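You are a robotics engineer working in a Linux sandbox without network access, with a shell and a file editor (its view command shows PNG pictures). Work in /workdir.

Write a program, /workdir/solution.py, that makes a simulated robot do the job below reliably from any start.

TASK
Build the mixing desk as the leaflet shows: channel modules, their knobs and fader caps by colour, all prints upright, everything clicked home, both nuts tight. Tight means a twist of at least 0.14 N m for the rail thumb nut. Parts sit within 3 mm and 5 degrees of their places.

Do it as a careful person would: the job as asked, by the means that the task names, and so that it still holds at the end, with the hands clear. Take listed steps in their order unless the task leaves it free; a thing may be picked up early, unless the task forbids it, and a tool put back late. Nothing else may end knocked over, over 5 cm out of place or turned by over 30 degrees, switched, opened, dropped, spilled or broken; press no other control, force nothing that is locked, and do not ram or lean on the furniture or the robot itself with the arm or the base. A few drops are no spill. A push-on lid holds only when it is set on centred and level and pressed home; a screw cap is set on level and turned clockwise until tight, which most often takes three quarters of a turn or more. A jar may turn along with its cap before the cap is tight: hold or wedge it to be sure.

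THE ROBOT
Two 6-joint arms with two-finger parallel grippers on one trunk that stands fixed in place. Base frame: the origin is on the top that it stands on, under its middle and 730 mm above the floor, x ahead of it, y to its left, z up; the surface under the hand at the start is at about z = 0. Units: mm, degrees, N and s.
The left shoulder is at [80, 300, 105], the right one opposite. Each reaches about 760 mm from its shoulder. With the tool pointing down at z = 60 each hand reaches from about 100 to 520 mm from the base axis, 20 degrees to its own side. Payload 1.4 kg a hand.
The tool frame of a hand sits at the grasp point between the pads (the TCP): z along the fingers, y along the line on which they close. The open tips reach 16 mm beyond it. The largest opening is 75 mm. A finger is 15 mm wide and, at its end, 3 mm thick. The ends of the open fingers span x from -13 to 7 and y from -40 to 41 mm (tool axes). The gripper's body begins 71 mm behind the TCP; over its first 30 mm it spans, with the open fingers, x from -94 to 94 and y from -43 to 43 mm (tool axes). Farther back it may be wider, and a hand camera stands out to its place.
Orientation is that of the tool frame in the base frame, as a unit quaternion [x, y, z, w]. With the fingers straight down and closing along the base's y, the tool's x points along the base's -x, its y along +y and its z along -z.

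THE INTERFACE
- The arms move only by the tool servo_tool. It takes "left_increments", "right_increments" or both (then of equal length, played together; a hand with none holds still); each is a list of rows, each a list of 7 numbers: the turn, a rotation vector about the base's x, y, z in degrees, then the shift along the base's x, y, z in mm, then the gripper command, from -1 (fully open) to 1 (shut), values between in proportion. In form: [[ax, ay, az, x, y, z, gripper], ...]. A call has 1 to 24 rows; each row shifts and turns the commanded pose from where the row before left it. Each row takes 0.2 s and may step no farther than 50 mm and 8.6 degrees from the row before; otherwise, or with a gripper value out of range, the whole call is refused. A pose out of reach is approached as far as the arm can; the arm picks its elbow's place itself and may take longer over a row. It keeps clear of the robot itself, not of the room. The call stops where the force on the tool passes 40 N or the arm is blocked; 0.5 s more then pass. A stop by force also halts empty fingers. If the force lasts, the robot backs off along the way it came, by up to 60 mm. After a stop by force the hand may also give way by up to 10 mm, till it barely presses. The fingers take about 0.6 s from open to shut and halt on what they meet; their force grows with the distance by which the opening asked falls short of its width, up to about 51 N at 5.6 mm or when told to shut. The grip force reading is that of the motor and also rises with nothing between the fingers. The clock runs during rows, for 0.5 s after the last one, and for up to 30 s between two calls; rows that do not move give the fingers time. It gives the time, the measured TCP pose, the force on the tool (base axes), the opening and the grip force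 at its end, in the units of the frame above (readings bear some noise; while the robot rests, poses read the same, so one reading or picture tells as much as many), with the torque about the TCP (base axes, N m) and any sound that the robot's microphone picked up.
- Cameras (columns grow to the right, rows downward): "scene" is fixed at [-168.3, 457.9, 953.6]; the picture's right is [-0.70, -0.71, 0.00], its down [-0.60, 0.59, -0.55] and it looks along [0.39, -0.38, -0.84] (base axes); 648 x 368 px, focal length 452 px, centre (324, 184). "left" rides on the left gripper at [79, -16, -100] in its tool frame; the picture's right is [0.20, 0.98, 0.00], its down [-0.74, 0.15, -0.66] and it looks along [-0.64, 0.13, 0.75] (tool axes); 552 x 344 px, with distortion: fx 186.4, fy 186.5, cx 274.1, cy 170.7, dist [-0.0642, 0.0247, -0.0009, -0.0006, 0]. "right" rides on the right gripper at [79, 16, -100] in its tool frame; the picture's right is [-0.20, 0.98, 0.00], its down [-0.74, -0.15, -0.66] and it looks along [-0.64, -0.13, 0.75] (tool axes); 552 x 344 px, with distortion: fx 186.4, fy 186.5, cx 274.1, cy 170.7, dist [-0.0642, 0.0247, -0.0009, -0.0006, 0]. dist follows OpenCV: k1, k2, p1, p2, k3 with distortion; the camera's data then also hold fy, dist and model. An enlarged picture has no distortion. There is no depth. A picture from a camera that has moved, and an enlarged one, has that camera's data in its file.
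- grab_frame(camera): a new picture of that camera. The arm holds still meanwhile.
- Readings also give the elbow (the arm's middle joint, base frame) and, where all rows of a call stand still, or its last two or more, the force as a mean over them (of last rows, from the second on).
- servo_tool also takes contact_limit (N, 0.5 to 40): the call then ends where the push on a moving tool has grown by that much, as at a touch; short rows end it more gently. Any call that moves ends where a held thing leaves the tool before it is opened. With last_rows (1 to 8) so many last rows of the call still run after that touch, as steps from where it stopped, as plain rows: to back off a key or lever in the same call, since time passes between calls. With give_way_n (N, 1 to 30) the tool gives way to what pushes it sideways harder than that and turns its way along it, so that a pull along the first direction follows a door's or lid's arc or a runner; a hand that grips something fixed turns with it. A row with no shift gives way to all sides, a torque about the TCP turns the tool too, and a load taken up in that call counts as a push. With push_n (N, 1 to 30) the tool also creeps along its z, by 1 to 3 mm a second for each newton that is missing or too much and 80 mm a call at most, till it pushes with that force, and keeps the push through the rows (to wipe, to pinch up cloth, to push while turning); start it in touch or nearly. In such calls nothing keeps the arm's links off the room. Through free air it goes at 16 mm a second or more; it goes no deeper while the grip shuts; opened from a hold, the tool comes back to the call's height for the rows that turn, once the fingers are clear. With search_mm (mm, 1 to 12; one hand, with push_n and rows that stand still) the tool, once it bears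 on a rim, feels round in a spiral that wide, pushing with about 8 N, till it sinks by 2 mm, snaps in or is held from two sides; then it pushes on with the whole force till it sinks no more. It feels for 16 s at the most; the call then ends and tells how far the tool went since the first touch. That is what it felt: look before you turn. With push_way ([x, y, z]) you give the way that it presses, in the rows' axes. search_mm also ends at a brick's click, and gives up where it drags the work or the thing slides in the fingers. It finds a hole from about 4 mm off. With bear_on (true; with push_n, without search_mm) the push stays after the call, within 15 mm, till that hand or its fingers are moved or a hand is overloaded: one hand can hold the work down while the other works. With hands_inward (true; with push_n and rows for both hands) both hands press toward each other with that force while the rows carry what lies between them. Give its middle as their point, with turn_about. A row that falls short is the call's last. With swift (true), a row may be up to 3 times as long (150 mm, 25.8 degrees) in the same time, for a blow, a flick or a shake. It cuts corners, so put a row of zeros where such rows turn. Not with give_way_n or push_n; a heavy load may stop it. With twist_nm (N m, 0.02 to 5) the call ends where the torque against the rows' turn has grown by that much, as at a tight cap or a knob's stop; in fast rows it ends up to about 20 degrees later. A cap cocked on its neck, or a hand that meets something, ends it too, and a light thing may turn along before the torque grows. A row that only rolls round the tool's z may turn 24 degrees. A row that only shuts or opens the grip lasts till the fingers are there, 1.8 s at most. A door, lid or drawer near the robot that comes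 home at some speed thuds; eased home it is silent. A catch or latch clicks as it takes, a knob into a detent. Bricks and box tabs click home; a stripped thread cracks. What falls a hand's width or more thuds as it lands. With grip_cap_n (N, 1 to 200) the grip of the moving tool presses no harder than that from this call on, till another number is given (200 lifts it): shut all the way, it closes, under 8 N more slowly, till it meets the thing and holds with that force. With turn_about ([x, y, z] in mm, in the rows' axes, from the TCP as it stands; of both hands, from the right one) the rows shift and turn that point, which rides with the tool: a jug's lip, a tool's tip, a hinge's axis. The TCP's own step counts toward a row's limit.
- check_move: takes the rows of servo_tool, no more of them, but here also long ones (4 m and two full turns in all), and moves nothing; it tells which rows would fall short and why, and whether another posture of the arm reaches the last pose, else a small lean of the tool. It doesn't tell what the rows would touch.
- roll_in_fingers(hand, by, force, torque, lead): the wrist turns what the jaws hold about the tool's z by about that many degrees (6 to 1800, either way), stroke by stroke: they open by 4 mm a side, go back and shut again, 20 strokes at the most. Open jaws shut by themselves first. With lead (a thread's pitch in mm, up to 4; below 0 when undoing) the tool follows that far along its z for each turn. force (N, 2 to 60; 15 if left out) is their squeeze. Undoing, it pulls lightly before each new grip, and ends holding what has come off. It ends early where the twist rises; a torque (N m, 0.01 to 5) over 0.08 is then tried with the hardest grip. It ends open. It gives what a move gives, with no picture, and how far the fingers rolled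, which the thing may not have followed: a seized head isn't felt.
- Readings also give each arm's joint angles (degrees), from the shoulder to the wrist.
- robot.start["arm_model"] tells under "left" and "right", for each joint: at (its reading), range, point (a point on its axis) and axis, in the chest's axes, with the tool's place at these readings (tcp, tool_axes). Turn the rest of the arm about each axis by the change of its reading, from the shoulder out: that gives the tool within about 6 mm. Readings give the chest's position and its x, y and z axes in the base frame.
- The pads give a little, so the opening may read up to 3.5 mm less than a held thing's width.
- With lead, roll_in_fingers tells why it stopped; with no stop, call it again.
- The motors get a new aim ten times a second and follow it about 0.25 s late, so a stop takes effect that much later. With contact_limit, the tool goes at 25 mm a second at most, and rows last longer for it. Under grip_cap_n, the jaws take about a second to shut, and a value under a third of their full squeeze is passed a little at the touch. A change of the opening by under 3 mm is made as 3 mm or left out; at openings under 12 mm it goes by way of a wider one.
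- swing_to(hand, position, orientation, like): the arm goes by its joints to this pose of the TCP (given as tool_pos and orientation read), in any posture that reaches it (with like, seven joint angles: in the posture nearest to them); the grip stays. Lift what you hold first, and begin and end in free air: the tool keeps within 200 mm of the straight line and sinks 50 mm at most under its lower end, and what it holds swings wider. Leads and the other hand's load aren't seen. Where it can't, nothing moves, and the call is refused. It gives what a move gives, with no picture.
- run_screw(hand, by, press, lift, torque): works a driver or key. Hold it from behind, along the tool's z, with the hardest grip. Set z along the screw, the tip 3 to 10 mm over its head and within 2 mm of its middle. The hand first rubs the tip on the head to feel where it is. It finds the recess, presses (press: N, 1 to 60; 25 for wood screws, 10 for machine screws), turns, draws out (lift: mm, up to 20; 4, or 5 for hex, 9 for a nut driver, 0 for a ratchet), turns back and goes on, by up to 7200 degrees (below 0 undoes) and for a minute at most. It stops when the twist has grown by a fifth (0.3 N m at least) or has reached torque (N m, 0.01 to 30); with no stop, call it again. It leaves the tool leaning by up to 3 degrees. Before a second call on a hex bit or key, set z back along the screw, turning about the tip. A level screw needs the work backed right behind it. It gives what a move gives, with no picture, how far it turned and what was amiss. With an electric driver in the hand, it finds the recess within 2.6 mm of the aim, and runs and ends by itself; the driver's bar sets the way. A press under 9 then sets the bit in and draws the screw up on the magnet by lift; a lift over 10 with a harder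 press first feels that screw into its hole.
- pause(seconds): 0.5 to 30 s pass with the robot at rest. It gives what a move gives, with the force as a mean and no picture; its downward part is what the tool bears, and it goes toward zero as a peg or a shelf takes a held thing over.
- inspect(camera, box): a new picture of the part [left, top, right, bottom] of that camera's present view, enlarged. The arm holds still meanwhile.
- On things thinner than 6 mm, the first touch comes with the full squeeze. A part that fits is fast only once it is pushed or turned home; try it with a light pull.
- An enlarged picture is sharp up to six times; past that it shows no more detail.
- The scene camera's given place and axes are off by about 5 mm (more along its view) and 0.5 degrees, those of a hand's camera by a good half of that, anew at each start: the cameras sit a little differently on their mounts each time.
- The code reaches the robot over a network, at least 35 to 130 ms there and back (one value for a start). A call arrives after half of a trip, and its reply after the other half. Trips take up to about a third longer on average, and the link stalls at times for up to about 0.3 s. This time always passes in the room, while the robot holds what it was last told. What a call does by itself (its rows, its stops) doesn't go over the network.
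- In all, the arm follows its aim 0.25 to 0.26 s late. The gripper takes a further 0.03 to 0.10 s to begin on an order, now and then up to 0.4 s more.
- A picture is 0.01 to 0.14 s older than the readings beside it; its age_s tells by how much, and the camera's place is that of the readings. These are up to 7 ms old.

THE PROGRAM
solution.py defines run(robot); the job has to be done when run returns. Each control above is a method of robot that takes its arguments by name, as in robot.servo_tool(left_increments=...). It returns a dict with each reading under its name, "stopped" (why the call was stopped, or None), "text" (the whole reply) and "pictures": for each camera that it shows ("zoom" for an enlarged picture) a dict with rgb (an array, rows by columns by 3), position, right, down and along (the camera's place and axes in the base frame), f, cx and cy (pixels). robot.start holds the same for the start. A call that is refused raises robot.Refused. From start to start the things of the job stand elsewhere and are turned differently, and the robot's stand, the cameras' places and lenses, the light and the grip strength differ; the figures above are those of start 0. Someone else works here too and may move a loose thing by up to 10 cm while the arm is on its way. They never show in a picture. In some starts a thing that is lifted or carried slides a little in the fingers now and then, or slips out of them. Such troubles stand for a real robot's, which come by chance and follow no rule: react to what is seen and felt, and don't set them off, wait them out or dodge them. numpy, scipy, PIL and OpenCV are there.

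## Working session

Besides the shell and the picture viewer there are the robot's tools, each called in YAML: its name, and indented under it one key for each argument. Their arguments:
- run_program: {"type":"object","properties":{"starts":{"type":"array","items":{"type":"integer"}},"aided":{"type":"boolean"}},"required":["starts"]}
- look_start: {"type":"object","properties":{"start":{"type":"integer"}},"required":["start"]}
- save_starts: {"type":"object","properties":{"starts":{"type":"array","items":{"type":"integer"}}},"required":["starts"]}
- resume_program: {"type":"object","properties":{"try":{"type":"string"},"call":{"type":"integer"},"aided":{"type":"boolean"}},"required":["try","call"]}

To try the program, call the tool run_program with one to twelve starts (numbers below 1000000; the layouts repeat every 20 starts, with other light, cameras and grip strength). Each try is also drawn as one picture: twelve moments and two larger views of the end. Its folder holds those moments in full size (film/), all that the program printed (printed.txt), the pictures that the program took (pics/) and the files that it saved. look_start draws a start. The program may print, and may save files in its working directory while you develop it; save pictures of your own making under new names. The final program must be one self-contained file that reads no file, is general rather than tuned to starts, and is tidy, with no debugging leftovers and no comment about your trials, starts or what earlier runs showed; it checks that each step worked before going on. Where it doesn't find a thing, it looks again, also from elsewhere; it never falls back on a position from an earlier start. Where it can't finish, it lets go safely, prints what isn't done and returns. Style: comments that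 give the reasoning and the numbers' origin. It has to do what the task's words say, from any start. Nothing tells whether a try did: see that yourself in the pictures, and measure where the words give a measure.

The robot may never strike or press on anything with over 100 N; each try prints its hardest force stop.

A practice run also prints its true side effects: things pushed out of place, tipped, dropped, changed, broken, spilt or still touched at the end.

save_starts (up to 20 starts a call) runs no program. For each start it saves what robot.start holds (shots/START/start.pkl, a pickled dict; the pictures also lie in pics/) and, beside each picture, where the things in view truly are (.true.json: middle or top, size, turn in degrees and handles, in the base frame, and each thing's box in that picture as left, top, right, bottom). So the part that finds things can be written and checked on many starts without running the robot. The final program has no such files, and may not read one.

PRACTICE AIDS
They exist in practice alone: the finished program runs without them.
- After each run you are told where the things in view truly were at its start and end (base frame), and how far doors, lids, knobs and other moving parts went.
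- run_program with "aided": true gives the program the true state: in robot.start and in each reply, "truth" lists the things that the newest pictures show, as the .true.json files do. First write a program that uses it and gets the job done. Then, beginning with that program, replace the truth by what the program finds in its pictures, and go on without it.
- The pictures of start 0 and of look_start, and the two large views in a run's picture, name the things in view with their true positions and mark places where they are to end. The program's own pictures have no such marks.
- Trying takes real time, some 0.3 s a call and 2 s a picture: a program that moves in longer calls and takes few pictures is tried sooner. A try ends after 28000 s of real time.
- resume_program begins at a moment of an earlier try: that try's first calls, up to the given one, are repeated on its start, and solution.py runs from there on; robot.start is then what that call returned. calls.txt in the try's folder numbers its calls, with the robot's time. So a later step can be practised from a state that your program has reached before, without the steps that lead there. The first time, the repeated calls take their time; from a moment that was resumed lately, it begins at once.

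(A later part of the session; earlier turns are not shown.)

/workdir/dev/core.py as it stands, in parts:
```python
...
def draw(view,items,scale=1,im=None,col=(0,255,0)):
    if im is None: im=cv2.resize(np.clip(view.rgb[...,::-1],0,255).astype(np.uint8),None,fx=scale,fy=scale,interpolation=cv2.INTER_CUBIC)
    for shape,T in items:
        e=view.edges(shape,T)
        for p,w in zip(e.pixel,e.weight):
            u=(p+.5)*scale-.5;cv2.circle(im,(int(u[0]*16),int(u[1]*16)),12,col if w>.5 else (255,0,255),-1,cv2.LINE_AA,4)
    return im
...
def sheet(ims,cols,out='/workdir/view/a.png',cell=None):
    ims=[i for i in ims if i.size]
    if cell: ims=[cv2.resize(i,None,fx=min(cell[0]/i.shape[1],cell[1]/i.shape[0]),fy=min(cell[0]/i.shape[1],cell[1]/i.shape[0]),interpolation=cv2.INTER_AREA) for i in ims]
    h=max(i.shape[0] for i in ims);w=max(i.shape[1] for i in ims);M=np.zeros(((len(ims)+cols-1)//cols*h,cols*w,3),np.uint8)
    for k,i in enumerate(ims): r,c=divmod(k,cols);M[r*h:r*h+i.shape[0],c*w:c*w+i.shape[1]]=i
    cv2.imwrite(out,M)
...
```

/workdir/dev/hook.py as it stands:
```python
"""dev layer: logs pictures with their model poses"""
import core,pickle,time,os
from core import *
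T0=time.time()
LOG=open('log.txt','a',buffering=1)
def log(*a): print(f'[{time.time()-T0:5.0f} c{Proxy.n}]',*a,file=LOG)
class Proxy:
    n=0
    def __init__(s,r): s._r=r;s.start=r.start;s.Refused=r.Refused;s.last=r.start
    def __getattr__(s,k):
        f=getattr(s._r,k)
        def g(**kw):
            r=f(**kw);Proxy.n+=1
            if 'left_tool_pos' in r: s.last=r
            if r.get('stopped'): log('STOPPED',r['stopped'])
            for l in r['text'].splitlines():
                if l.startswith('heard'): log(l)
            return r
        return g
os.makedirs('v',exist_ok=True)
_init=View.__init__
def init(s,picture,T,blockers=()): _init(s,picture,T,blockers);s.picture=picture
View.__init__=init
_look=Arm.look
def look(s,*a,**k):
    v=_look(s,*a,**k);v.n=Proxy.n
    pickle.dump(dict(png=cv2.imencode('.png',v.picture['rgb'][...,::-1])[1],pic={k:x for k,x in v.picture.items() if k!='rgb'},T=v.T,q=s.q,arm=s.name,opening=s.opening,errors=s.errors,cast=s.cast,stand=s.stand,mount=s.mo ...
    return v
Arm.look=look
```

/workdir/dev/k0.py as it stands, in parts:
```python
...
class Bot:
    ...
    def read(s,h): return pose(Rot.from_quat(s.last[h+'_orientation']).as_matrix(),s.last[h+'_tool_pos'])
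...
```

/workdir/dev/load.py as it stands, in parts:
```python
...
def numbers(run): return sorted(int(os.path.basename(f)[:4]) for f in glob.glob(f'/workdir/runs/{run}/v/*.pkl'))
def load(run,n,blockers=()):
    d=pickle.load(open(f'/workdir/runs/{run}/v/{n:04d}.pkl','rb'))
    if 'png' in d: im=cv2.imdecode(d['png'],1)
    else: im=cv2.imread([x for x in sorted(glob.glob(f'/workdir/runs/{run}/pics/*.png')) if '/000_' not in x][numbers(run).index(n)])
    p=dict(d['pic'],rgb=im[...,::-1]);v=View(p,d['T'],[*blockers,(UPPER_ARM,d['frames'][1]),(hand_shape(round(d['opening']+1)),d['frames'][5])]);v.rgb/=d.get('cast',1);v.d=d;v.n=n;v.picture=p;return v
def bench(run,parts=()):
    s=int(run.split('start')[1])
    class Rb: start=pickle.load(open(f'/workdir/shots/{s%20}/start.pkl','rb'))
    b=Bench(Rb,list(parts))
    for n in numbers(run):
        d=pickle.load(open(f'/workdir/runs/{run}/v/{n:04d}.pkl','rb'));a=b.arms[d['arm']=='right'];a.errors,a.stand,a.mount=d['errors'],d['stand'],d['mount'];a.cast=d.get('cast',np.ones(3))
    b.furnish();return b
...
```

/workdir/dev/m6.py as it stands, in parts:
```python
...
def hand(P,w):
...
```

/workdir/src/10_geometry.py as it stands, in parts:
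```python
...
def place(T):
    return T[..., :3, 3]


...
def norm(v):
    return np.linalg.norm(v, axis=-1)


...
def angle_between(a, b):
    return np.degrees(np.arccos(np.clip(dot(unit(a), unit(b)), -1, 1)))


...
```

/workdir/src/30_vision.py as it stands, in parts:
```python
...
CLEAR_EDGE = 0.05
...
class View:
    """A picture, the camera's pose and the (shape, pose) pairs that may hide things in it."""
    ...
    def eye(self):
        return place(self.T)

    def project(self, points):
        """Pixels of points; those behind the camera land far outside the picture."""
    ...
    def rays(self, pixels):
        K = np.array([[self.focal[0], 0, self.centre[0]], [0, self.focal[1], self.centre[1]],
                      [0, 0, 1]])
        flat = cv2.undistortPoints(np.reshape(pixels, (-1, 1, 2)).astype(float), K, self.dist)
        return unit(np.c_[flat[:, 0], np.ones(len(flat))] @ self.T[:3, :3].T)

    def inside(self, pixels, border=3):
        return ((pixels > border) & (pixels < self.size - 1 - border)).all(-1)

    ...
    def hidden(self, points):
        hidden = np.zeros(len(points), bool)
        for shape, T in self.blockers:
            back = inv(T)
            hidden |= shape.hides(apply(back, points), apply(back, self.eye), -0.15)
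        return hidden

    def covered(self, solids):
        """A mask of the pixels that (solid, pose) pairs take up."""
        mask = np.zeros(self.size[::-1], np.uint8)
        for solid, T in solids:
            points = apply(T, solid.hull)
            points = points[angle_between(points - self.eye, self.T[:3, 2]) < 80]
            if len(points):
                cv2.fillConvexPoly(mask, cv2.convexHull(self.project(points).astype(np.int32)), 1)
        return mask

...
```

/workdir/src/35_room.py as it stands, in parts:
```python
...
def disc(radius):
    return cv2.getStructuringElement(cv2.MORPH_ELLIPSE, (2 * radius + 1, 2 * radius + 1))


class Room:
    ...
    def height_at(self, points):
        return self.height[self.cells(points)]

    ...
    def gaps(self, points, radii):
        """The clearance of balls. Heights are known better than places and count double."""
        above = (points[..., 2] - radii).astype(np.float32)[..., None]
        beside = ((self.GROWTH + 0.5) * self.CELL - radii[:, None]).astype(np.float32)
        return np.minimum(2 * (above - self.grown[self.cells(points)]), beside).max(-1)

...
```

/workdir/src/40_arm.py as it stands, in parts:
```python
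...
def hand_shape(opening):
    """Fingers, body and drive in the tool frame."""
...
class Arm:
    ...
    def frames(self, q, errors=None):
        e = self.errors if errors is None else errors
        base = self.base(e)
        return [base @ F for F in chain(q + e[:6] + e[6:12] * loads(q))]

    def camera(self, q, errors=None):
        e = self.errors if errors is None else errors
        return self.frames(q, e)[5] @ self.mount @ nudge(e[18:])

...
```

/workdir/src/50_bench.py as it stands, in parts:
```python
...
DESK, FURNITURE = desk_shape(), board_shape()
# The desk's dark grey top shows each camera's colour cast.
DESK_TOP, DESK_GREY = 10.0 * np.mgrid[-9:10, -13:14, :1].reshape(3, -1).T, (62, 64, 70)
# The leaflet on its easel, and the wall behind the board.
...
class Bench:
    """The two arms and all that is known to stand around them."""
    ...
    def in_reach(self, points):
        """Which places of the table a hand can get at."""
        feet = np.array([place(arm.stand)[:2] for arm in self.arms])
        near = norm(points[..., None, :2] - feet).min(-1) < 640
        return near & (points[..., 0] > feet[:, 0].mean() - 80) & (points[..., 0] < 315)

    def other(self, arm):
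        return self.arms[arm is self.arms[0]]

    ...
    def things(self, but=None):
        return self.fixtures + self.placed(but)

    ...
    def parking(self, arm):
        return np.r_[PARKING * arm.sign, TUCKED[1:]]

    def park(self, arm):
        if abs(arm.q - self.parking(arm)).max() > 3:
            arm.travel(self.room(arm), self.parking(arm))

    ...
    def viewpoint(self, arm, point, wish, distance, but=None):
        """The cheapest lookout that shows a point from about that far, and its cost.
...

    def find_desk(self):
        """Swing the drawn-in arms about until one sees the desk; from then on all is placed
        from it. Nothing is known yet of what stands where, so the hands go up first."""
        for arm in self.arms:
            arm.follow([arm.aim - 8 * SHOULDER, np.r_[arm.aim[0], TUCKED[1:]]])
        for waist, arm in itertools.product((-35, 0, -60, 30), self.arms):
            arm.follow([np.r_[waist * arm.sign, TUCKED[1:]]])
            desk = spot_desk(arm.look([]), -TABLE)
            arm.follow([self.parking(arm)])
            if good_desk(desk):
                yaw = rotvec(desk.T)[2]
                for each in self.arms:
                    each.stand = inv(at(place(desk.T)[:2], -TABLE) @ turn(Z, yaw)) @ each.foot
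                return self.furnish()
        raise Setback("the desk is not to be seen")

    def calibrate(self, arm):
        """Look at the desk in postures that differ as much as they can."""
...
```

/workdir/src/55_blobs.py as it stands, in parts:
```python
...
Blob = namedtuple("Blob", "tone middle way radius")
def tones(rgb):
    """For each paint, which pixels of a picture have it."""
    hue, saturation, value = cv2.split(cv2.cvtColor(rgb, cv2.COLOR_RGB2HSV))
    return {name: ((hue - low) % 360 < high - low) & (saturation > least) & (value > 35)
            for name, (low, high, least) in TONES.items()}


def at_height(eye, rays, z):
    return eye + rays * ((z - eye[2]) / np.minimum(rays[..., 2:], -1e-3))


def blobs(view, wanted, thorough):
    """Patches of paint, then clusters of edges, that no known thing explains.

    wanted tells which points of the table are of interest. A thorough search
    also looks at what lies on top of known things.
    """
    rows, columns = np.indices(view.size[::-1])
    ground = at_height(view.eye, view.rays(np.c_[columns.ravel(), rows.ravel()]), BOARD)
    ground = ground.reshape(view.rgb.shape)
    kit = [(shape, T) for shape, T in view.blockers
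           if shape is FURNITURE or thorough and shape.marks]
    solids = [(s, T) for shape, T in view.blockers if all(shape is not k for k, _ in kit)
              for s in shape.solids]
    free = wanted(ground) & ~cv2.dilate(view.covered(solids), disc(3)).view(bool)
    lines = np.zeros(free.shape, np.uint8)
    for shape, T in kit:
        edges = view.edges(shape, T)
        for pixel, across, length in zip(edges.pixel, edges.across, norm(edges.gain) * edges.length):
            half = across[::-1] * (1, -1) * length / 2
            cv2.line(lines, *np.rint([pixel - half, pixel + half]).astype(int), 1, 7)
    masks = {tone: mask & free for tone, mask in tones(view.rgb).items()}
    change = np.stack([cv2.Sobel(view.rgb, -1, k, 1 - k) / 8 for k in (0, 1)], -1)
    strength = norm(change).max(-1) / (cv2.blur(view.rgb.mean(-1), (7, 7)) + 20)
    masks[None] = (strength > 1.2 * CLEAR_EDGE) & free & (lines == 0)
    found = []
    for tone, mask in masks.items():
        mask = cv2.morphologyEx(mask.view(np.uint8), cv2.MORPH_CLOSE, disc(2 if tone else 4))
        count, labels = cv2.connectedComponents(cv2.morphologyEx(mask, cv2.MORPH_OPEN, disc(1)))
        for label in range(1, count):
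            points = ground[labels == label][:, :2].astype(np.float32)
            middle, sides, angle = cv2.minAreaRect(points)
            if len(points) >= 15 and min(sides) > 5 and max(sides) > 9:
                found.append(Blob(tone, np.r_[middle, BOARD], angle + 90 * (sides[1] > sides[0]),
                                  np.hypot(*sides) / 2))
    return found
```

View /workdir/start0/pics/000_scene.png

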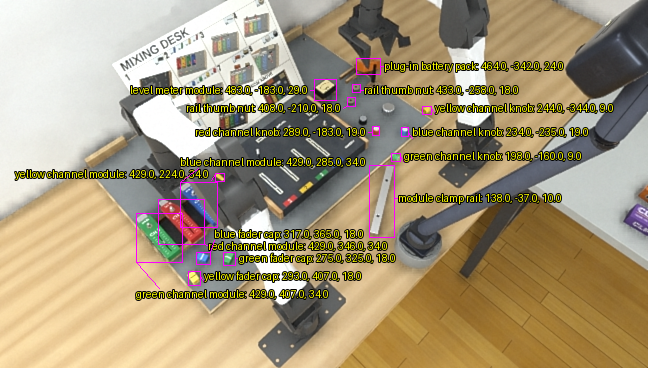

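```bash
cd /workdir; python3 - <<'E'
import re
s=open('src/55_blobs.py').read()
a=s.index('def blobs(')
s=s[:a]+'''def blobs(view, wanted, thorough):
    """Patches of paint, then clusters of edges, that no known thing explains.

    wanted tells which points of the table are of interest. A thorough search
    also looks at what lies on top of known things.
    """
    rows, columns = np.indices(view.size[::-1])
    ground = at_height(view.eye, view.rays(np.c_[columns.ravel(), rows.ravel()]), BOARD)
    ground = ground.reshape(view.rgb.shape)
    free, lines = wanted(ground), np.zeros(ground.shape[:2], np.uint8)
    for shape, T in view.blockers:
        if shape is FURNITURE or thorough and shape.marks:
            edges = view.edges(shape, T)
            half = edges.across[:, ::-1] * (1, -1) * (norm(edges.gain) * edges.length / 2)[:, None]
            ends = np.stack([edges.pixel - half, edges.pixel + half], 1)
            cv2.polylines(lines, np.rint(ends).astype(np.int32), False, 1, 7)
        else:
            # The robot's own parts are modelled more roughly than the kit.
            margin = disc(3 if shape.marks else 9)
            free &= cv2.dilate(view.covered((s, T) for s in shape.solids), margin) == 0
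    masks = {tone: mask & free for tone, mask in tones(view.rgb).items()}
    change = np.stack([cv2.Sobel(view.rgb, -1, k, 1 - k) / 8 for k in (0, 1)], -1)
    strength = norm(change).max(-1) / (cv2.blur(view.rgb.mean(-1), (7, 7)) + 20)
    masks[None] = (strength > 1.2 * CLEAR_EDGE) & free & (lines == 0)
    found = []
    for tone, mask in masks.items():
        mask = cv2.morphologyEx(mask.view(np.uint8), cv2.MORPH_CLOSE, disc(2 if tone else 4))
        count, labels = cv2.connectedComponents(cv2.morphologyEx(mask, cv2.MORPH_OPEN, disc(1)))
        for label in range(1, count):
            points = ground[labels == label][:, :2].astype(np.float32)
            middle, sides, angle = cv2.minAreaRect(points)
            if len(points) >= 15 and min(sides) > 5 and max(sides) > 9:
                found.append(Blob(tone, np.r_[middle, BOARD], angle + 90 * (sides[1] > sides[0]),
                                  np.hypot(*sides) / 2))
    return found
'''
open('src/55_blobs.py','w').write(s)
s=open('src/50_bench.py').read()
s=s.replace("(62, 64, 70)","(62, 65, 70)")
s=s.replace('''    def find_desk(self):''','''    def visit(self, point, wish, distance, but=None):
        """Bring the better placed camera to look at a point; returns its arm, if any."""
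        offers = []
        for arm in self.arms:
            cost, q = self.viewpoint(arm, point, wish, distance, but)
            offers.append((cost + 0.5 * self.parked(arm), q, arm))
        _, q, arm = min(offers, key=lambda offer: offer[0])
        if q is not None:
            self.go(arm, q)
            return arm

    def sweep(self, centre, size):
        """Wide views that between them show all the table, from a rectangle outwards.

        Yields the arm, its view and a test for points that it shows well.
        """
        cells = np.mgrid[-500:340:30, -890:900:30, :1].reshape(3, -1).T.astype(float)
        cells[:, 2] = self.floor.height_at(cells) + 8
        cells = cells[self.in_reach(cells) & (self.floor.gaps(cells, np.zeros(1)) > 15)
                      & (cells[:, 2] < 10)]
        focus = place(min(self.arms, key=self.parked).tool)
        while len(cells):
            outside = norm(np.maximum(abs(cells - centre)[:, :2] - np.divide(size, 2), 0))
            first = np.argmin(outside + 0.1 * norm(cells - focus))
            focus = cells[norm(cells - cells[first]) < 130].mean(0)
            arm = self.visit(focus, lambda q, eyes: 0, 260)
            done = norm(cells - cells[first]) < 35
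            if arm:
                view = arm.look(self.things())
                done |= view.shows_well(cells)
                yield arm, view
            cells = cells[~done]

    def find_desk(self):''')
s=s.replace('''    def park(self, arm):
        if abs(arm.q - self.parking(arm)).max() > 3:
''','''    def parked(self, arm):
        return abs(arm.q - self.parking(arm)).max() < 3

    def park(self, arm):
        if not self.parked(arm):
''')
s=s.replace('''from a rectangle outwards.

        Yields the arm, its view and a test for points that it shows well.
        """''','''from a rectangle outwards."""''')
open('src/50_bench.py','w').write(s)
s=open('src/30_vision.py').read()
s=s.replace('''    def covered(self, solids):''','''    def shows_well(self, points):
        """Which points are near, seen steeply enough and clear of the border and the hand."""
        around = points + 15 * np.array([X, Y, -X, -Y])[:, None]
        shown = self.inside(self.project(around), 10).all(0) & ~self.hidden(points)
        shown &= self.hidden(around.reshape(-1, 3) + 40 * Z).reshape(4, -1).sum(0) == 0
        return shown & (norm(self.eye - points) < 400) & (angle_between(self.eye - points, Z) < 52)

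    def covered(self, solids):''')
open('src/30_vision.py','w').write(s)
E
cat > solution.py <<'E'
import sys;sys.path.insert(0,'/workdir/dev')
from hook import *
def run(robot):
    b=Bench(Proxy(robot),[])
    b.find_desk();log('stand',place(b.arms[0].stand))
    for a in b.arms: b.calibrate(a)
    pickle.dump([(a.errors,a.stand,a.sightings,a.cast,a.mount,a.doubt) for a in b.arms],open('cal.pkl','wb'))
    log('calibrated')
    for k,(a,v) in enumerate(b.sweep(np.array([-30,25,0]),(500,750))):
        B=[x for x in blobs(v,b.in_reach,False) if v.shows_well((x.middle+8*Z)[None])[0]]
        log('wide',v.n,a.name,len(B))
        done=[]
        for x in B:
            if any(norm(x.middle-m)<r for m,r in done) or x.radius>130: continue
            z=a.look(b.things(),x.middle,x.radius+12);done.append((x.middle,x.radius*.7));log('zoom',z.n,x.tone,x.middle,round(x.way),round(x.radius))
        if k>=9: break
    print('ok',round(time.time()-T0),round(time.process_time()))
E
cat > /tmp/t.py <<'E'
import sys;sys.path.insert(0,'/workdir/dev')
from load import *
b=bench('015_start7')
ns=numbers('015_start7');v=load('015_start7',ns[-1],b.things());t=time.time();print(len(blobs(v,b.in_reach,False)),len(blobs(v,b.in_reach,True)),time.time()-t)
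class Fake:
    pass
def go(arm,q,but=None): arm.q=arm.aim=q; o=b.other(arm);o.q=o.aim=b.parking(o)
b.go=go
for a in b.arms:
    a.q=a.aim=b.parking(a)
    def look(bl,a=a):
        f=a.frames(a.q);return View(a.lens,a.camera(a.q),[*bl,(UPPER_ARM,f[1]),(hand_shape(76),f[5])])
    a.look=look
t=time.time()
for k,(a,v) in enumerate(b.sweep(np.array([-30,25,0]),(500,750))): print(k,a.name,v.eye.round(),at_height(v.eye,v.T[:3,2],BOARD).round(),round(time.time()-t,1))
E
python3 /tmp/t.py | head -60
```

```text
14 18 0.18147826194763184
0 left [-169.  355.  232.] [-179.  487.  -38.] 0.2
1 left [-201.  430.  219.] [-301.  518.  -38.] 0.3
2 left [-85. 170. 225.] [-57. 327. -38.] 0.5
3 left [-100.   21.  263.] [-60. 149. -38.] 0.6
4 left [-167.  -81.  255.] [-130.  -58.  -38.] 0.7
5 left [ -39. -111.  270.] [-67. -48. -38.] 0.9
6 left [ 19. -64. 268.] [ 85. -23. -38.] 1.0
7 left [ 50. 120. 262.] [  3. 184. -38.] 1.2
8 left [ 80. 308. 226.] [ 45. 467. -38.] 1.3
9 left [199. 250. 252.] [138. 335. -38.] 1.4
10 left [182. 308. 237.] [253. 479. -38.] 1.6
11 right [ 210. -242.  227.] [ 253. -456.  -38.] 1.7
12 right [ 144. -420.  245.] [  54. -445.  -38.] 1.8
13 right [-135. -401.  218.] [ -41. -558.  -38.] 2.0
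14 right [-275. -218.  265.] [ -75. -177.  -38.] 2.1
15 right [-427. -304.  257.] [-407. -138.  -38.] 2.2
16 right [-302. -317.  179.] [-593. -129.  -38.] 2.3
17 right [-125. -452.  227.] [ -39. -436.  -38.] 2.5
18 right [ 205. -157.  246.] [ 342. -457.  -38.] 2.6
19 left [-369.  402.  241.] [-275.  490.  -38.] 2.7
20 left [-310.   29.  233.] [-202.   49.  -38.] 2.8
21 left [101. 503. 227.] [108. 596. -38.] 2.8
22 left [ 49. 529. 218.] [  6. 640. -38.] 2.9
23 left [-39. 492. 224.] [-149.  553.  -38.] 3.0
24 left [-262.  651.  224.] [-393.  719.  -38.] 3.1
25 right [-364. -470.  207.] [-409. -701.  -38.] 3.2
26 right [-248. -613.  232.] [-158. -674.  -38.] 3.3
27 right [-265. -549.  236.] [-114. -596.  -38.] 3.4
28 right [ 149. -634.  218.] [ 281. -544.  -38.] 3.5
29 right [  40. -742.  255.] [ 224. -685.  -38.] 3.6
30 right [-120. -793.  227.] [ -56. -731.  -38.] 3.6
31 right [ -24. -813.  238.] [  99. -768.  -38.] 3.7
32 left [-93. 740. 207.] [-303.  888.  -38.] 3.8
33 left [-29. 696. 249.] [-106.  704.  -38.] 3.9
34 left [-318.  745.  241.] [-484.  801.  -38.] 4.0
35 right [-308. -782.  237.] [-409. -788.  -38.] 4.1
```

```bash
cd /workdir; sed -i 's/first = np.argmin(outside + 0.1 \* norm(cells - focus))/first = np.argmin(outside + 0.3 * norm(cells - focus))/; s/cells\[norm(cells - cells\[first\]) < 130\]/cells[norm(cells - cells[first]) < 160]/' src/50_bench.py; sed -i 's/np.array(\[-30,25,0\]),(500,750)/np.array([0,0,0]),(300,500)/' /tmp/t.py solution.py; sed -i 's/k>=9/k>=13/' solution.py; python3 /tmp/t.py | head -20
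```

```text
14 18 0.12977337837219238
0 left [-156.  201.  216.] [-76. 335. -38.] 0.1
1 left [-94.  76. 233.] [-21. 117. -38.] 0.2
2 left [-167.  -81.  255.] [-130.  -58.  -38.] 0.3
3 left [-102. -132.  264.] [-54. -45. -38.] 0.4
4 left [ -27. -133.  263.] [  42. -100.  -38.] 0.5
5 left [ 85.  71. 263.] [  4.  98. -38.] 0.6
6 left [108. 102. 257.] [149. 179. -38.] 0.7
7 left [182. 308. 237.] [253. 479. -38.] 0.8
8 left [-118.  369.  229.] [-183.  348.  -38.] 0.9
9 left [-228.  458.  199.] [-388.  333.  -38.] 1.0
10 left [-378.  293.  231.] [-453.  458.  -38.] 1.0
11 left [-419.  275.  217.] [-416.  374.  -38.] 1.1
12 right [-268. -284.  231.] [-163.  -74.  -38.] 1.2
13 right [-126. -456.  226.] [  -6. -403.  -38.] 1.3
14 right [-125. -452.  227.] [ -39. -436.  -38.] 1.4
15 right [ 152. -391.  223.] [ 176. -335.  -38.] 1.5
16 right [ 183. -365.  249.] [ 168. -234.  -38.] 1.6
17 right [ 132. -355.  202.] [388. -14. -38.] 1.7
18 left [101. 503. 227.] [108. 596. -38.] 1.8
```

run_program:
  starts: [16,19,4,2,7,5,3,12]

```text
start 16: the program ran to its end; ended at 147 s after 172 calls; force stops 0; side effects: none; picture: runs/016_start16/film.png
truly, at the start (base frame, mm): module clamp rail middle [180.0, -123.0, 17.0], turned -131.0 degrees; red channel module middle [429.0, 246.0, 34.0], turned -90.0 degrees; red fader cap middle [224.0, 116.0, 18.0], turned -49.0 degrees; green channel module middle [429.0, 307.0, 34.0], turned -90.0 degrees; yellow channel module middle [429.0, 124.0, 34.0], turned -90.0 degrees; green fader cap middle [199.0, 229.0, 14.0], turned -55.0 degrees; yellow fader cap middle [295.0, 287.0, 18.0], turned 4.0 degrees; blue channel module middle [429.0, 185.0, 34.0], turned -90.0 degrees; blue fader cap middle [293.0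, 246.0, 18.0], turned -100.0 degrees; yellow channel knob middle [230.0, -416.0, 19.0], turned 82.0 degrees; rail thumb nut middle [370.0, -254.0, 18.0], turned 0.0 degrees; rail thumb nut middle [411.0, -359.0, 18.0], turned -135.0 degrees; level meter module middle [448.0, -282.0, 25.0], turned -135.0 degrees; plug-in battery pack middle [563.0, -466.0, 17.0], turned 43.0 degrees; stub aerial middle [403.0, -395.0, 59.0], turned -90.0 degrees; headphone level knob middle [329.0, -259.0, 19.0], turned -142.0 degrees
truly, at the end (base frame, mm): module clamp rail middle [180.0, -123.0, 17.0], turned -131.0 degrees; red channel module middle [429.0, 246.0, 34.0], turned -90.0 degrees; red channel knob middle [195.0, -328.0, 9.0], turned -86.0 degrees; red fader cap middle [224.0, 116.0, 18.0], turned -49.0 degrees; green channel module middle [429.0, 307.0, 34.0], turned -90.0 degrees; yellow channel module middle [429.0, 124.0, 34.0], turned -90.0 degrees; green channel knob middle [199.0, -266.0, 9.0], turned 20.0 degrees; green fader cap middle [199.0, 229.0, 14.0], turned -55.0 degrees; yellow fader cap middle [295.0, 287.0, 18.0], turned 4.0 degrees; blue channel module middle [429.0, 185.0, 34.0], turned -90.0 degrees; blue channel knob middle [273.0, -360.0, 19.0], turned -90.0 degrees; blue fader cap middle [293.0, 246.0, 18.0], turned -100.0 degrees; yellow channel knob middle [230.0, -416.0, 19.0], turned 82.0 degrees; rail thumb nut middle [370.0, -254.0, 18.0], turned 0.0 degrees; rail thumb nut middle [411.0, -359.0, 18.0], turned -135.0 degrees; level meter module middle [448.0, -282.0, 25.0], turned -135.0 degrees
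ok 309 11

start 19: the program ran to its end; ended at 147 s after 151 calls; force stops 0; side effects: none; picture: runs/016_start19/film.png
truly, at the start (base frame, mm): module clamp rail middle [113.0, -58.0, 10.0], turned 86.0 degrees; red channel module middle [379.0, 246.0, 34.0], turned -90.0 degrees; red channel knob middle [186.0, -309.0, 19.0], turned 67.0 degrees; red fader cap middle [243.0, 124.0, 18.0], turned -82.0 degrees; green channel module middle [379.0, 307.0, 34.0], turned -90.0 degrees; yellow channel module middle [379.0, 124.0, 34.0], turned -90.0 degrees; green channel knob middle [126.0, -245.0, 9.0], turned 44.0 degrees; green fader cap middle [142.0, 166.0, 8.0], turned 30.0 degrees; yellow fader cap middle [223.0, 355.0, 8.0], turned -86.0 degrees; blue channel module middle [379.0, 185.0, 34.0], turned -90.0 degrees; blue channel knob middle [145.0, -349.0, 9.0], turned -77.0 degrees; yellow channel knob middle [253.0, -428.0, 19.0], turned -62.0 degrees; rail thumb nut middle [353.0, -275.0, 18.0], turned -90.0 degrees; rail thumb nut middle [379.0, -312.0, 18.0], turned 178.0 degrees; level meter module middle [433.0, -283.0, 29.0], turned -90.0 degrees; plug-in battery pack middle [474.0, -413.0, 26.0], turned -58.0 degrees
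truly, at the end (base frame, mm): module clamp rail middle [113.0, -58.0, 10.0], turned 86.0 degrees; red channel module middle [379.0, 246.0, 34.0], turned -90.0 degrees; red channel knob middle [186.0, -309.0, 19.0], turned 67.0 degrees; green channel module middle [379.0, 307.0, 34.0], turned -90.0 degrees; green channel knob middle [126.0, -245.0, 9.0], turned 44.0 degrees; green fader cap middle [142.0, 166.0, 8.0], turned 30.0 degrees; yellow fader cap middle [223.0, 355.0, 8.0], turned -86.0 degrees; blue channel knob middle [145.0, -349.0, 9.0], turned -77.0 degrees; yellow channel knob middle [253.0, -428.0, 19.0], turned -62.0 degrees; rail thumb nut middle [353.0, -275.0, 18.0], turned -90.0 degrees; rail thumb nut middle [379.0, -312.0, 18.0], turned 178.0 degrees; level meter module middle [433.0, -283.0, 29.0], turned -90.0 degrees; plug-in battery pack middle [474.0, -413.0, 26.0], turned -58.0 degrees; stub aerial middle [353.0, -395.0, 59.0], turned -90.0 degrees; headphone level knob middle [288.0, -285.0, 19.0], turned -90.0 degrees; large master knob middle [322.0, -338.0, 20.0], turned 10.0 degrees
ok 289 11

start 4: the program ran to its end; ended at 137 s after 158 calls; force stops 0; side effects: none; picture: runs/016_start4/film.png
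truly, at the start (base frame, mm): module clamp rail middle [171.0, 12.0, 9.0], turned 77.0 degrees; red channel module middle [429.0, 346.0, 34.0], turned -90.0 degrees; red channel knob middle [248.0, -195.0, 19.0], turned 155.0 degrees; red fader cap middle [193.0, 178.0, 8.0], turned -108.0 degrees; green channel module middle [429.0, 407.0, 34.0], turned -90.0 degrees; yellow channel module middle [429.0, 224.0, 34.0], turned -90.0 degrees; green channel knob middle [166.0, -165.0, 9.0], turned 117.0 degrees; green fader cap middle [219.0, 239.0, 18.0], turned 40.0 degrees; yellow fader cap middle [221.0, 407.0, 18.0], turned 133.0 degrees; blue channel module middle [429.0, 285.0, 34.0], turned -90.0 degrees; blue channel knob middle [197.0, -248.0, 9.0], turned -170.0 degrees; blue fader cap middle [219.0, 365.0, 18.0], turned -142.0 degrees; yellow channel knob middle [207.0, -339.0, 9.0], turned 155.0 degrees; rail thumb nut middle [403.0, -175.0, 18.0], turned -90.0 degrees; rail thumb nut middle [438.0, -238.0, 18.0], turned -120.0 degrees; level meter module middle [483.0, -183.0, 29.0], turned -90.0 degrees
truly, at the end (base frame, mm): module clamp rail middle [171.0, 12.0, 9.0], turned 77.0 degrees; red channel module middle [429.0, 346.0, 34.0], turned -90.0 degrees; red channel knob middle [248.0, -195.0, 19.0], turned 155.0 degrees; red fader cap middle [193.0, 178.0, 8.0], turned -108.0 degrees; green channel module middle [429.0, 407.0, 34.0], turned -90.0 degrees; yellow channel module middle [429.0, 224.0, 34.0], turned -90.0 degrees; green channel knob middle [166.0, -165.0, 9.0], turned 117.0 degrees; yellow fader cap middle [221.0, 407.0, 18.0], turned 133.0 degrees; blue channel module middle [429.0, 285.0, 34.0], turned -90.0 degrees;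 blue channel knob middle [197.0, -248.0, 9.0], turned -170.0 degrees; blue fader cap middle [219.0, 365.0, 18.0], turned -142.0 degrees; yellow channel knob middle [207.0, -339.0, 9.0], turned 155.0 degrees; rail thumb nut middle [403.0, -175.0, 18.0], turned -90.0 degrees; rail thumb nut middle [438.0, -238.0, 18.0], turned -120.0 degrees; level meter module middle [483.0, -183.0, 29.0], turned -90.0 degrees; plug-in battery pack middle [538.0, -264.0, 29.0], turned 98.0 degrees
ok 294 11

start 2: the program ran to its end; ended at 148 s after 168 calls; force stops 0; side effects: none; picture: runs/016_start2/film.png
truly, at the start (base frame, mm): module clamp rail middle [139.0, -117.0, 10.0], turned 104.0 degrees; red channel module middle [429.0, 246.0, 34.0], turned -90.0 degrees; red channel knob middle [195.0, -301.0, 9.0], turned 89.0 degrees; red fader cap middle [231.0, 37.0, 18.0], turned 164.0 degrees; green channel module middle [429.0, 307.0, 34.0], turned -90.0 degrees; yellow channel module middle [429.0, 124.0, 34.0], turned -90.0 degrees; green channel knob middle [233.0, -232.0, 19.0], turned 2.0 degrees; blue channel module middle [429.0, 185.0, 34.0], turned -90.0 degrees; blue channel knob middle [273.0, -360.0, 19.0], turned -90.0 degrees; yellow channel knob middle [222.0, -402.0, 19.0], turned 175.0 degrees; rail thumb nut middle [403.0, -275.0, 18.0], turned -90.0 degrees; rail thumb nut middle [430.0, -328.0, 18.0], turned 130.0 degrees; level meter module middle [483.0, -283.0, 29.0], turned -90.0 degrees; plug-in battery pack middle [380.0, -340.0, 29.0], turned 89.0 degrees; stub aerial middle [403.0, -395.0, 59.0], turned -90.0 degrees; headphone level knob middle [353.0, -263.0, 19.0], turned 92.0 degrees
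truly, at the end (base frame, mm): module clamp rail middle [139.0, -117.0, 10.0], turned 104.0 degrees; red channel module middle [429.0, 246.0, 34.0], turned -90.0 degrees; red channel knob middle [195.0, -301.0, 9.0], turned 89.0 degrees; red fader cap middle [231.0, 37.0, 18.0], turned 164.0 degrees; green channel module middle [429.0, 307.0, 34.0], turned -90.0 degrees; yellow fader cap middle [267.0, 354.0, 8.0], turned 171.0 degrees; blue channel module middle [429.0, 185.0, 34.0], turned -90.0 degrees; blue channel knob middle [273.0, -360.0, 19.0], turned -90.0 degrees; blue fader cap middle [248.0, 208.0, 18.0], turned 47.0 degrees; yellow channel knob middle [222.0, -402.0, 19.0], turned 175.0 degrees; rail thumb nut middle [430.0, -328.0, 18.0], turned 130.0 degrees; level meter module middle [483.0, -283.0, 29.0], turned -90.0 degrees; plug-in battery pack middle [380.0, -340.0, 29.0], turned 89.0 degrees; stub aerial middle [403.0, -395.0, 59.0], turned -90.0 degrees; large master knob middle [324.0, -376.0, 20.0], turned -123.0 degrees; mixing desk leaflet middle [637.0, -50.0, 143.0], turned -90.0 degrees
ok 308 11

start 7: the program ran to its end; ended at 158 s after 191 calls; force stops 0; side effects: none; picture: runs/016_start7/film.png
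truly, at the start (base frame, mm): module clamp rail middle [129.0, 89.0, 17.0], turned -122.0 degrees; red channel module middle [379.0, 396.0, 34.0], turned -90.0 degrees; red channel knob middle [161.0, -160.0, 19.0], turned 45.0 degrees; red fader cap middle [148.0, 211.0, 14.0], turned -75.0 degrees; green channel module middle [379.0, 457.0, 34.0], turned -90.0 degrees; yellow channel module middle [379.0, 274.0, 34.0], turned -90.0 degrees; green channel knob middle [142.0, -71.0, 9.0], turned -89.0 degrees; green fader cap middle [265.0, 314.0, 18.0], turned 37.0 degrees; yellow fader cap middle [244.0, 488.0, 14.0], turned -26.0 degrees; blue channel module middle [379.0, 335.0, 34.0], turned -90.0 degrees; blue channel knob middle [215.0, -178.0, 19.0], turned -142.0 degrees; blue fader cap middle [213.0, 404.0, 18.0], turned 34.0 degrees; yellow channel knob middle [165.0, -257.0, 19.0], turned -20.0 degrees; rail thumb nut middle [395.0, -122.0, 18.0], turned 128.0 degrees; rail thumb nut middle [388.0, -164.0, 18.0], turned 160.0 degrees; level meter module middle [477.0, -148.0, 25.0], turned 173.0 degrees
truly, at the end (base frame, mm): module clamp rail middle [129.0, 89.0, 17.0], turned -122.0 degrees; red channel module middle [379.0, 396.0, 34.0], turned -90.0 degrees; red channel knob middle [161.0, -160.0, 19.0], turned 45.0 degrees; red fader cap middle [148.0, 211.0, 14.0], turned -75.0 degrees; green channel module middle [379.0, 457.0, 34.0], turned -90.0 degrees; yellow channel module middle [379.0, 274.0, 34.0], turned -90.0 degrees; green channel knob middle [142.0, -71.0, 9.0], turned -89.0 degrees; blue channel module middle [379.0, 335.0, 34.0], turned -90.0 degrees; blue channel knob middle [215.0, -178.0, 19.0], turned -142.0 degrees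; yellow channel knob middle [165.0, -257.0, 19.0], turned -20.0 degrees; rail thumb nut middle [395.0, -122.0, 18.0], turned 128.0 degrees; rail thumb nut middle [388.0, -164.0, 18.0], turned 160.0 degrees; level meter module middle [477.0, -148.0, 25.0], turned 173.0 degrees; plug-in battery pack middle [500.0, -264.0, 29.0], turned -127.0 degrees; stub aerial middle [353.0, -245.0, 59.0], turned -90.0 degrees; headphone level knob middle [288.0, -135.0, 19.0], turned -90.0 degrees
ok 334 12

start 5: the program ran to its end; ended at 124 s after 164 calls; force stops 0; side effects: none; picture: runs/016_start5/film.png
truly, at the start (base frame, mm): module clamp rail middle [169.0, 7.0, 16.0], turned 58.0 degrees; red channel module middle [429.0, 346.0, 34.0], turned -90.0 degrees; red channel knob middle [266.0, -191.0, 19.0], turned -59.0 degrees; red fader cap middle [210.0, 202.0, 18.0], turned 55.0 degrees; green channel module middle [429.0, 407.0, 34.0], turned -90.0 degrees; yellow channel module middle [429.0, 224.0, 34.0], turned -90.0 degrees; green channel knob middle [196.0, -113.0, 9.0], turned 46.0 degrees; green fader cap middle [215.0, 300.0, 18.0], turned -166.0 degrees; yellow fader cap middle [199.0, 419.0, 14.0], turned -127.0 degrees; blue channel module middle [429.0, 285.0, 34.0], turned -90.0 degrees; blue channel knob middle [295.0, -260.0, 19.0], turned 99.0 degrees; yellow channel knob middle [295.0, -303.0, 19.0], turned 83.0 degrees; rail thumb nut middle [416.0, -157.0, 18.0], turned -133.0 degrees; rail thumb nut middle [383.0, -250.0, 18.0], turned 156.0 degrees; level meter module middle [483.0, -183.0, 29.0], turned -90.0 degrees; plug-in battery pack middle [538.0, -280.0, 27.0], turned 67.0 degrees
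truly, at the end (base frame, mm): module clamp rail middle [169.0, 7.0, 16.0], turned 58.0 degrees; red channel module middle [429.0, 346.0, 34.0], turned -90.0 degrees; red channel knob middle [266.0, -191.0, 19.0], turned -59.0 degrees; red fader cap middle [210.0, 202.0, 18.0], turned 55.0 degrees; green channel module middle [429.0, 407.0, 34.0], turned -90.0 degrees; yellow channel module middle [429.0, 224.0, 34.0], turned -90.0 degrees; green channel knob middle [196.0, -113.0, 9.0], turned 46.0 degrees; green fader cap middle [215.0, 300.0, 18.0], turned -166.0 degrees; yellow fader cap middle [199.0, 419.0, 14.0], turned -127.0 degrees; blue channel module middle [429.0, 285.0, 34.0], turned -90.0 degrees; blue channel knob middle [295.0, -260.0, 19.0], turned 99.0 degrees; blue fader cap middle [185.0, 360.0, 8.0], turned 45.0 degrees; yellow channel knob middle [295.0, -303.0, 19.0], turned 83.0 degrees; rail thumb nut middle [416.0, -157.0, 18.0], turned -133.0 degrees; rail thumb nut middle [383.0, -250.0, 18.0], turned 156.0 degrees; level meter module middle [483.0, -183.0, 29.0], turned -90.0 degrees
ok 275 11

start 3: the program ran to its end; ended at 143 s after 155 calls; force stops 0; side effects: none; picture: runs/016_start3/film.png
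truly, at the start (base frame, mm): module clamp rail middle [139.0, -91.0, 10.0], turned -69.0 degrees; red channel module middle [429.0, 246.0, 34.0], turned -90.0 degrees; red channel knob middle [273.0, -313.0, 19.0], turned -90.0 degrees; red fader cap middle [271.0, 114.0, 18.0], turned -17.0 degrees; green channel module middle [406.0, 335.0, 26.0], turned 90.0 degrees; yellow channel module middle [429.0, 124.0, 34.0], turned -90.0 degrees; green channel knob middle [233.0, -263.0, 19.0], turned -116.0 degrees; green fader cap middle [316.0, 174.0, 18.0], turned 153.0 degrees; yellow fader cap middle [293.0, 307.0, 18.0], turned -95.0 degrees; blue channel module middle [429.0, 185.0, 34.0], turned -90.0 degrees; blue channel knob middle [189.0, -354.0, 9.0], turned 90.0 degrees; blue fader cap middle [233.0, 289.0, 18.0], turned -107.0 degrees; yellow channel knob middle [213.0, -411.0, 19.0], turned 47.0 degrees; rail thumb nut middle [403.0, -275.0, 18.0], turned -90.0 degrees; rail thumb nut middle [403.0, -335.0, 18.0], turned -90.0 degrees; level meter module middle [483.0, -283.0, 29.0], turned -90.0 degrees
truly, at the end (base frame, mm): module clamp rail middle [139.0, -91.0, 10.0], turned -69.0 degrees; red channel module middle [429.0, 246.0, 34.0], turned -90.0 degrees; red channel knob middle [273.0, -313.0, 19.0], turned -90.0 degrees; red fader cap middle [271.0, 114.0, 18.0], turned -17.0 degrees; green channel module middle [406.0, 335.0, 26.0], turned 90.0 degrees; yellow channel module middle [429.0, 124.0, 34.0], turned -90.0 degrees; green channel knob middle [233.0, -263.0, 19.0], turned -116.0 degrees; green fader cap middle [316.0, 174.0, 18.0], turned 153.0 degrees; yellow fader cap middle [293.0, 307.0, 18.0], turned -95.0 degrees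; blue channel module middle [429.0, 185.0, 34.0], turned -90.0 degrees; blue channel knob middle [189.0, -354.0, 9.0], turned 90.0 degrees; blue fader cap middle [233.0, 289.0, 18.0], turned -107.0 degrees; yellow channel knob middle [213.0, -411.0, 19.0], turned 47.0 degrees; rail thumb nut middle [403.0, -275.0, 18.0], turned -90.0 degrees; rail thumb nut middle [403.0, -335.0, 18.0], turned -90.0 degrees; level meter module middle [483.0, -283.0, 29.0], turned -90.0 degrees
ok 290 11

start 12: the program ran to its end; ended at 137 s after 166 calls; force stops 0; side effects: none; picture: runs/016_start12/film.png
truly, at the start (base frame, mm): module clamp rail middle [140.0, 55.0, 18.0], turned 117.0 degrees; red channel module middle [379.0, 396.0, 34.0], turned -90.0 degrees; red channel knob middle [249.0, -179.0, 19.0], turned 60.0 degrees; red fader cap middle [193.0, 209.0, 18.0], turned 174.0 degrees; green channel module middle [379.0, 457.0, 34.0], turned -90.0 degrees; yellow channel module middle [379.0, 274.0, 34.0], turned -90.0 degrees; green channel knob middle [182.0, -82.0, 19.0], turned 80.0 degrees; yellow fader cap middle [145.0, 473.0, 8.0], turned 29.0 degrees; blue channel module middle [379.0, 335.0, 34.0], turned -90.0 degrees; blue channel knob middle [180.0, -220.0, 19.0], turned -1.0 degrees; blue fader cap middle [175.0, 404.0, 18.0], turned 6.0 degrees; yellow channel knob middle [226.0, -293.0, 9.0], turned 161.0 degrees; rail thumb nut middle [389.0, -109.0, 18.0], turned 86.0 degrees; rail thumb nut middle [407.0, -192.0, 18.0], turned 155.0 degrees; level meter module middle [433.0, -133.0, 29.0], turned -90.0 degrees; plug-in battery pack middle [495.0, -252.0, 29.0], turned 121.0 degrees
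truly, at the end (base frame, mm): module clamp rail middle [140.0, 55.0, 18.0], turned 117.0 degrees; red channel module middle [379.0, 396.0, 34.0], turned -90.0 degrees; red channel knob middle [249.0, -179.0, 19.0], turned 60.0 degrees; red fader cap middle [193.0, 209.0, 18.0], turned 174.0 degrees; green channel module middle [379.0, 457.0, 34.0], turned -90.0 degrees; yellow channel module middle [379.0, 274.0, 34.0], turned -90.0 degrees; green channel knob middle [182.0, -82.0, 19.0], turned 80.0 degrees; green fader cap middle [200.0, 357.0, 18.0], turned -102.0 degrees; yellow fader cap middle [145.0, 473.0, 8.0], turned 29.0 degrees; blue channel module middle [379.0, 335.0, 34.0], turned -90.0 degrees; blue channel knob middle [180.0, -220.0, 19.0], turned -1.0 degrees; blue fader cap middle [175.0, 404.0, 18.0], turned 6.0 degrees; yellow channel knob middle [226.0, -293.0, 9.0], turned 161.0 degrees; rail thumb nut middle [389.0, -109.0, 18.0], turned 86.0 degrees; rail thumb nut middle [407.0, -192.0, 18.0], turned 155.0 degrees; level meter module middle [433.0, -133.0, 29.0], turned -90.0 degrees
ok 299 11
```

```bash
cd /workdir
cat > /tmp/t.py <<'E'
import sys;sys.path.insert(0,'/workdir/dev')
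from load import *
run=sys.argv[1]
ims=[]
for l in open(f'/workdir/runs/{run}/log.txt'):
    w=l.split(']',1)[1].split()
    if w[0]=='zoom':
        v=load(run,int(w[1]));im=draw(v,[]);ims.append(label(cv2.resize(im[:,70:-70],None,fx=.5,fy=.5,interpolation=cv2.INTER_AREA),f'{w[1]} {w[2]}'))
print(len(ims));sheet(ims,8)
E
python3 /tmp/t.py 016_start16; grep -c wide runs/016_start16/log.txt
```

```text
95
14
```

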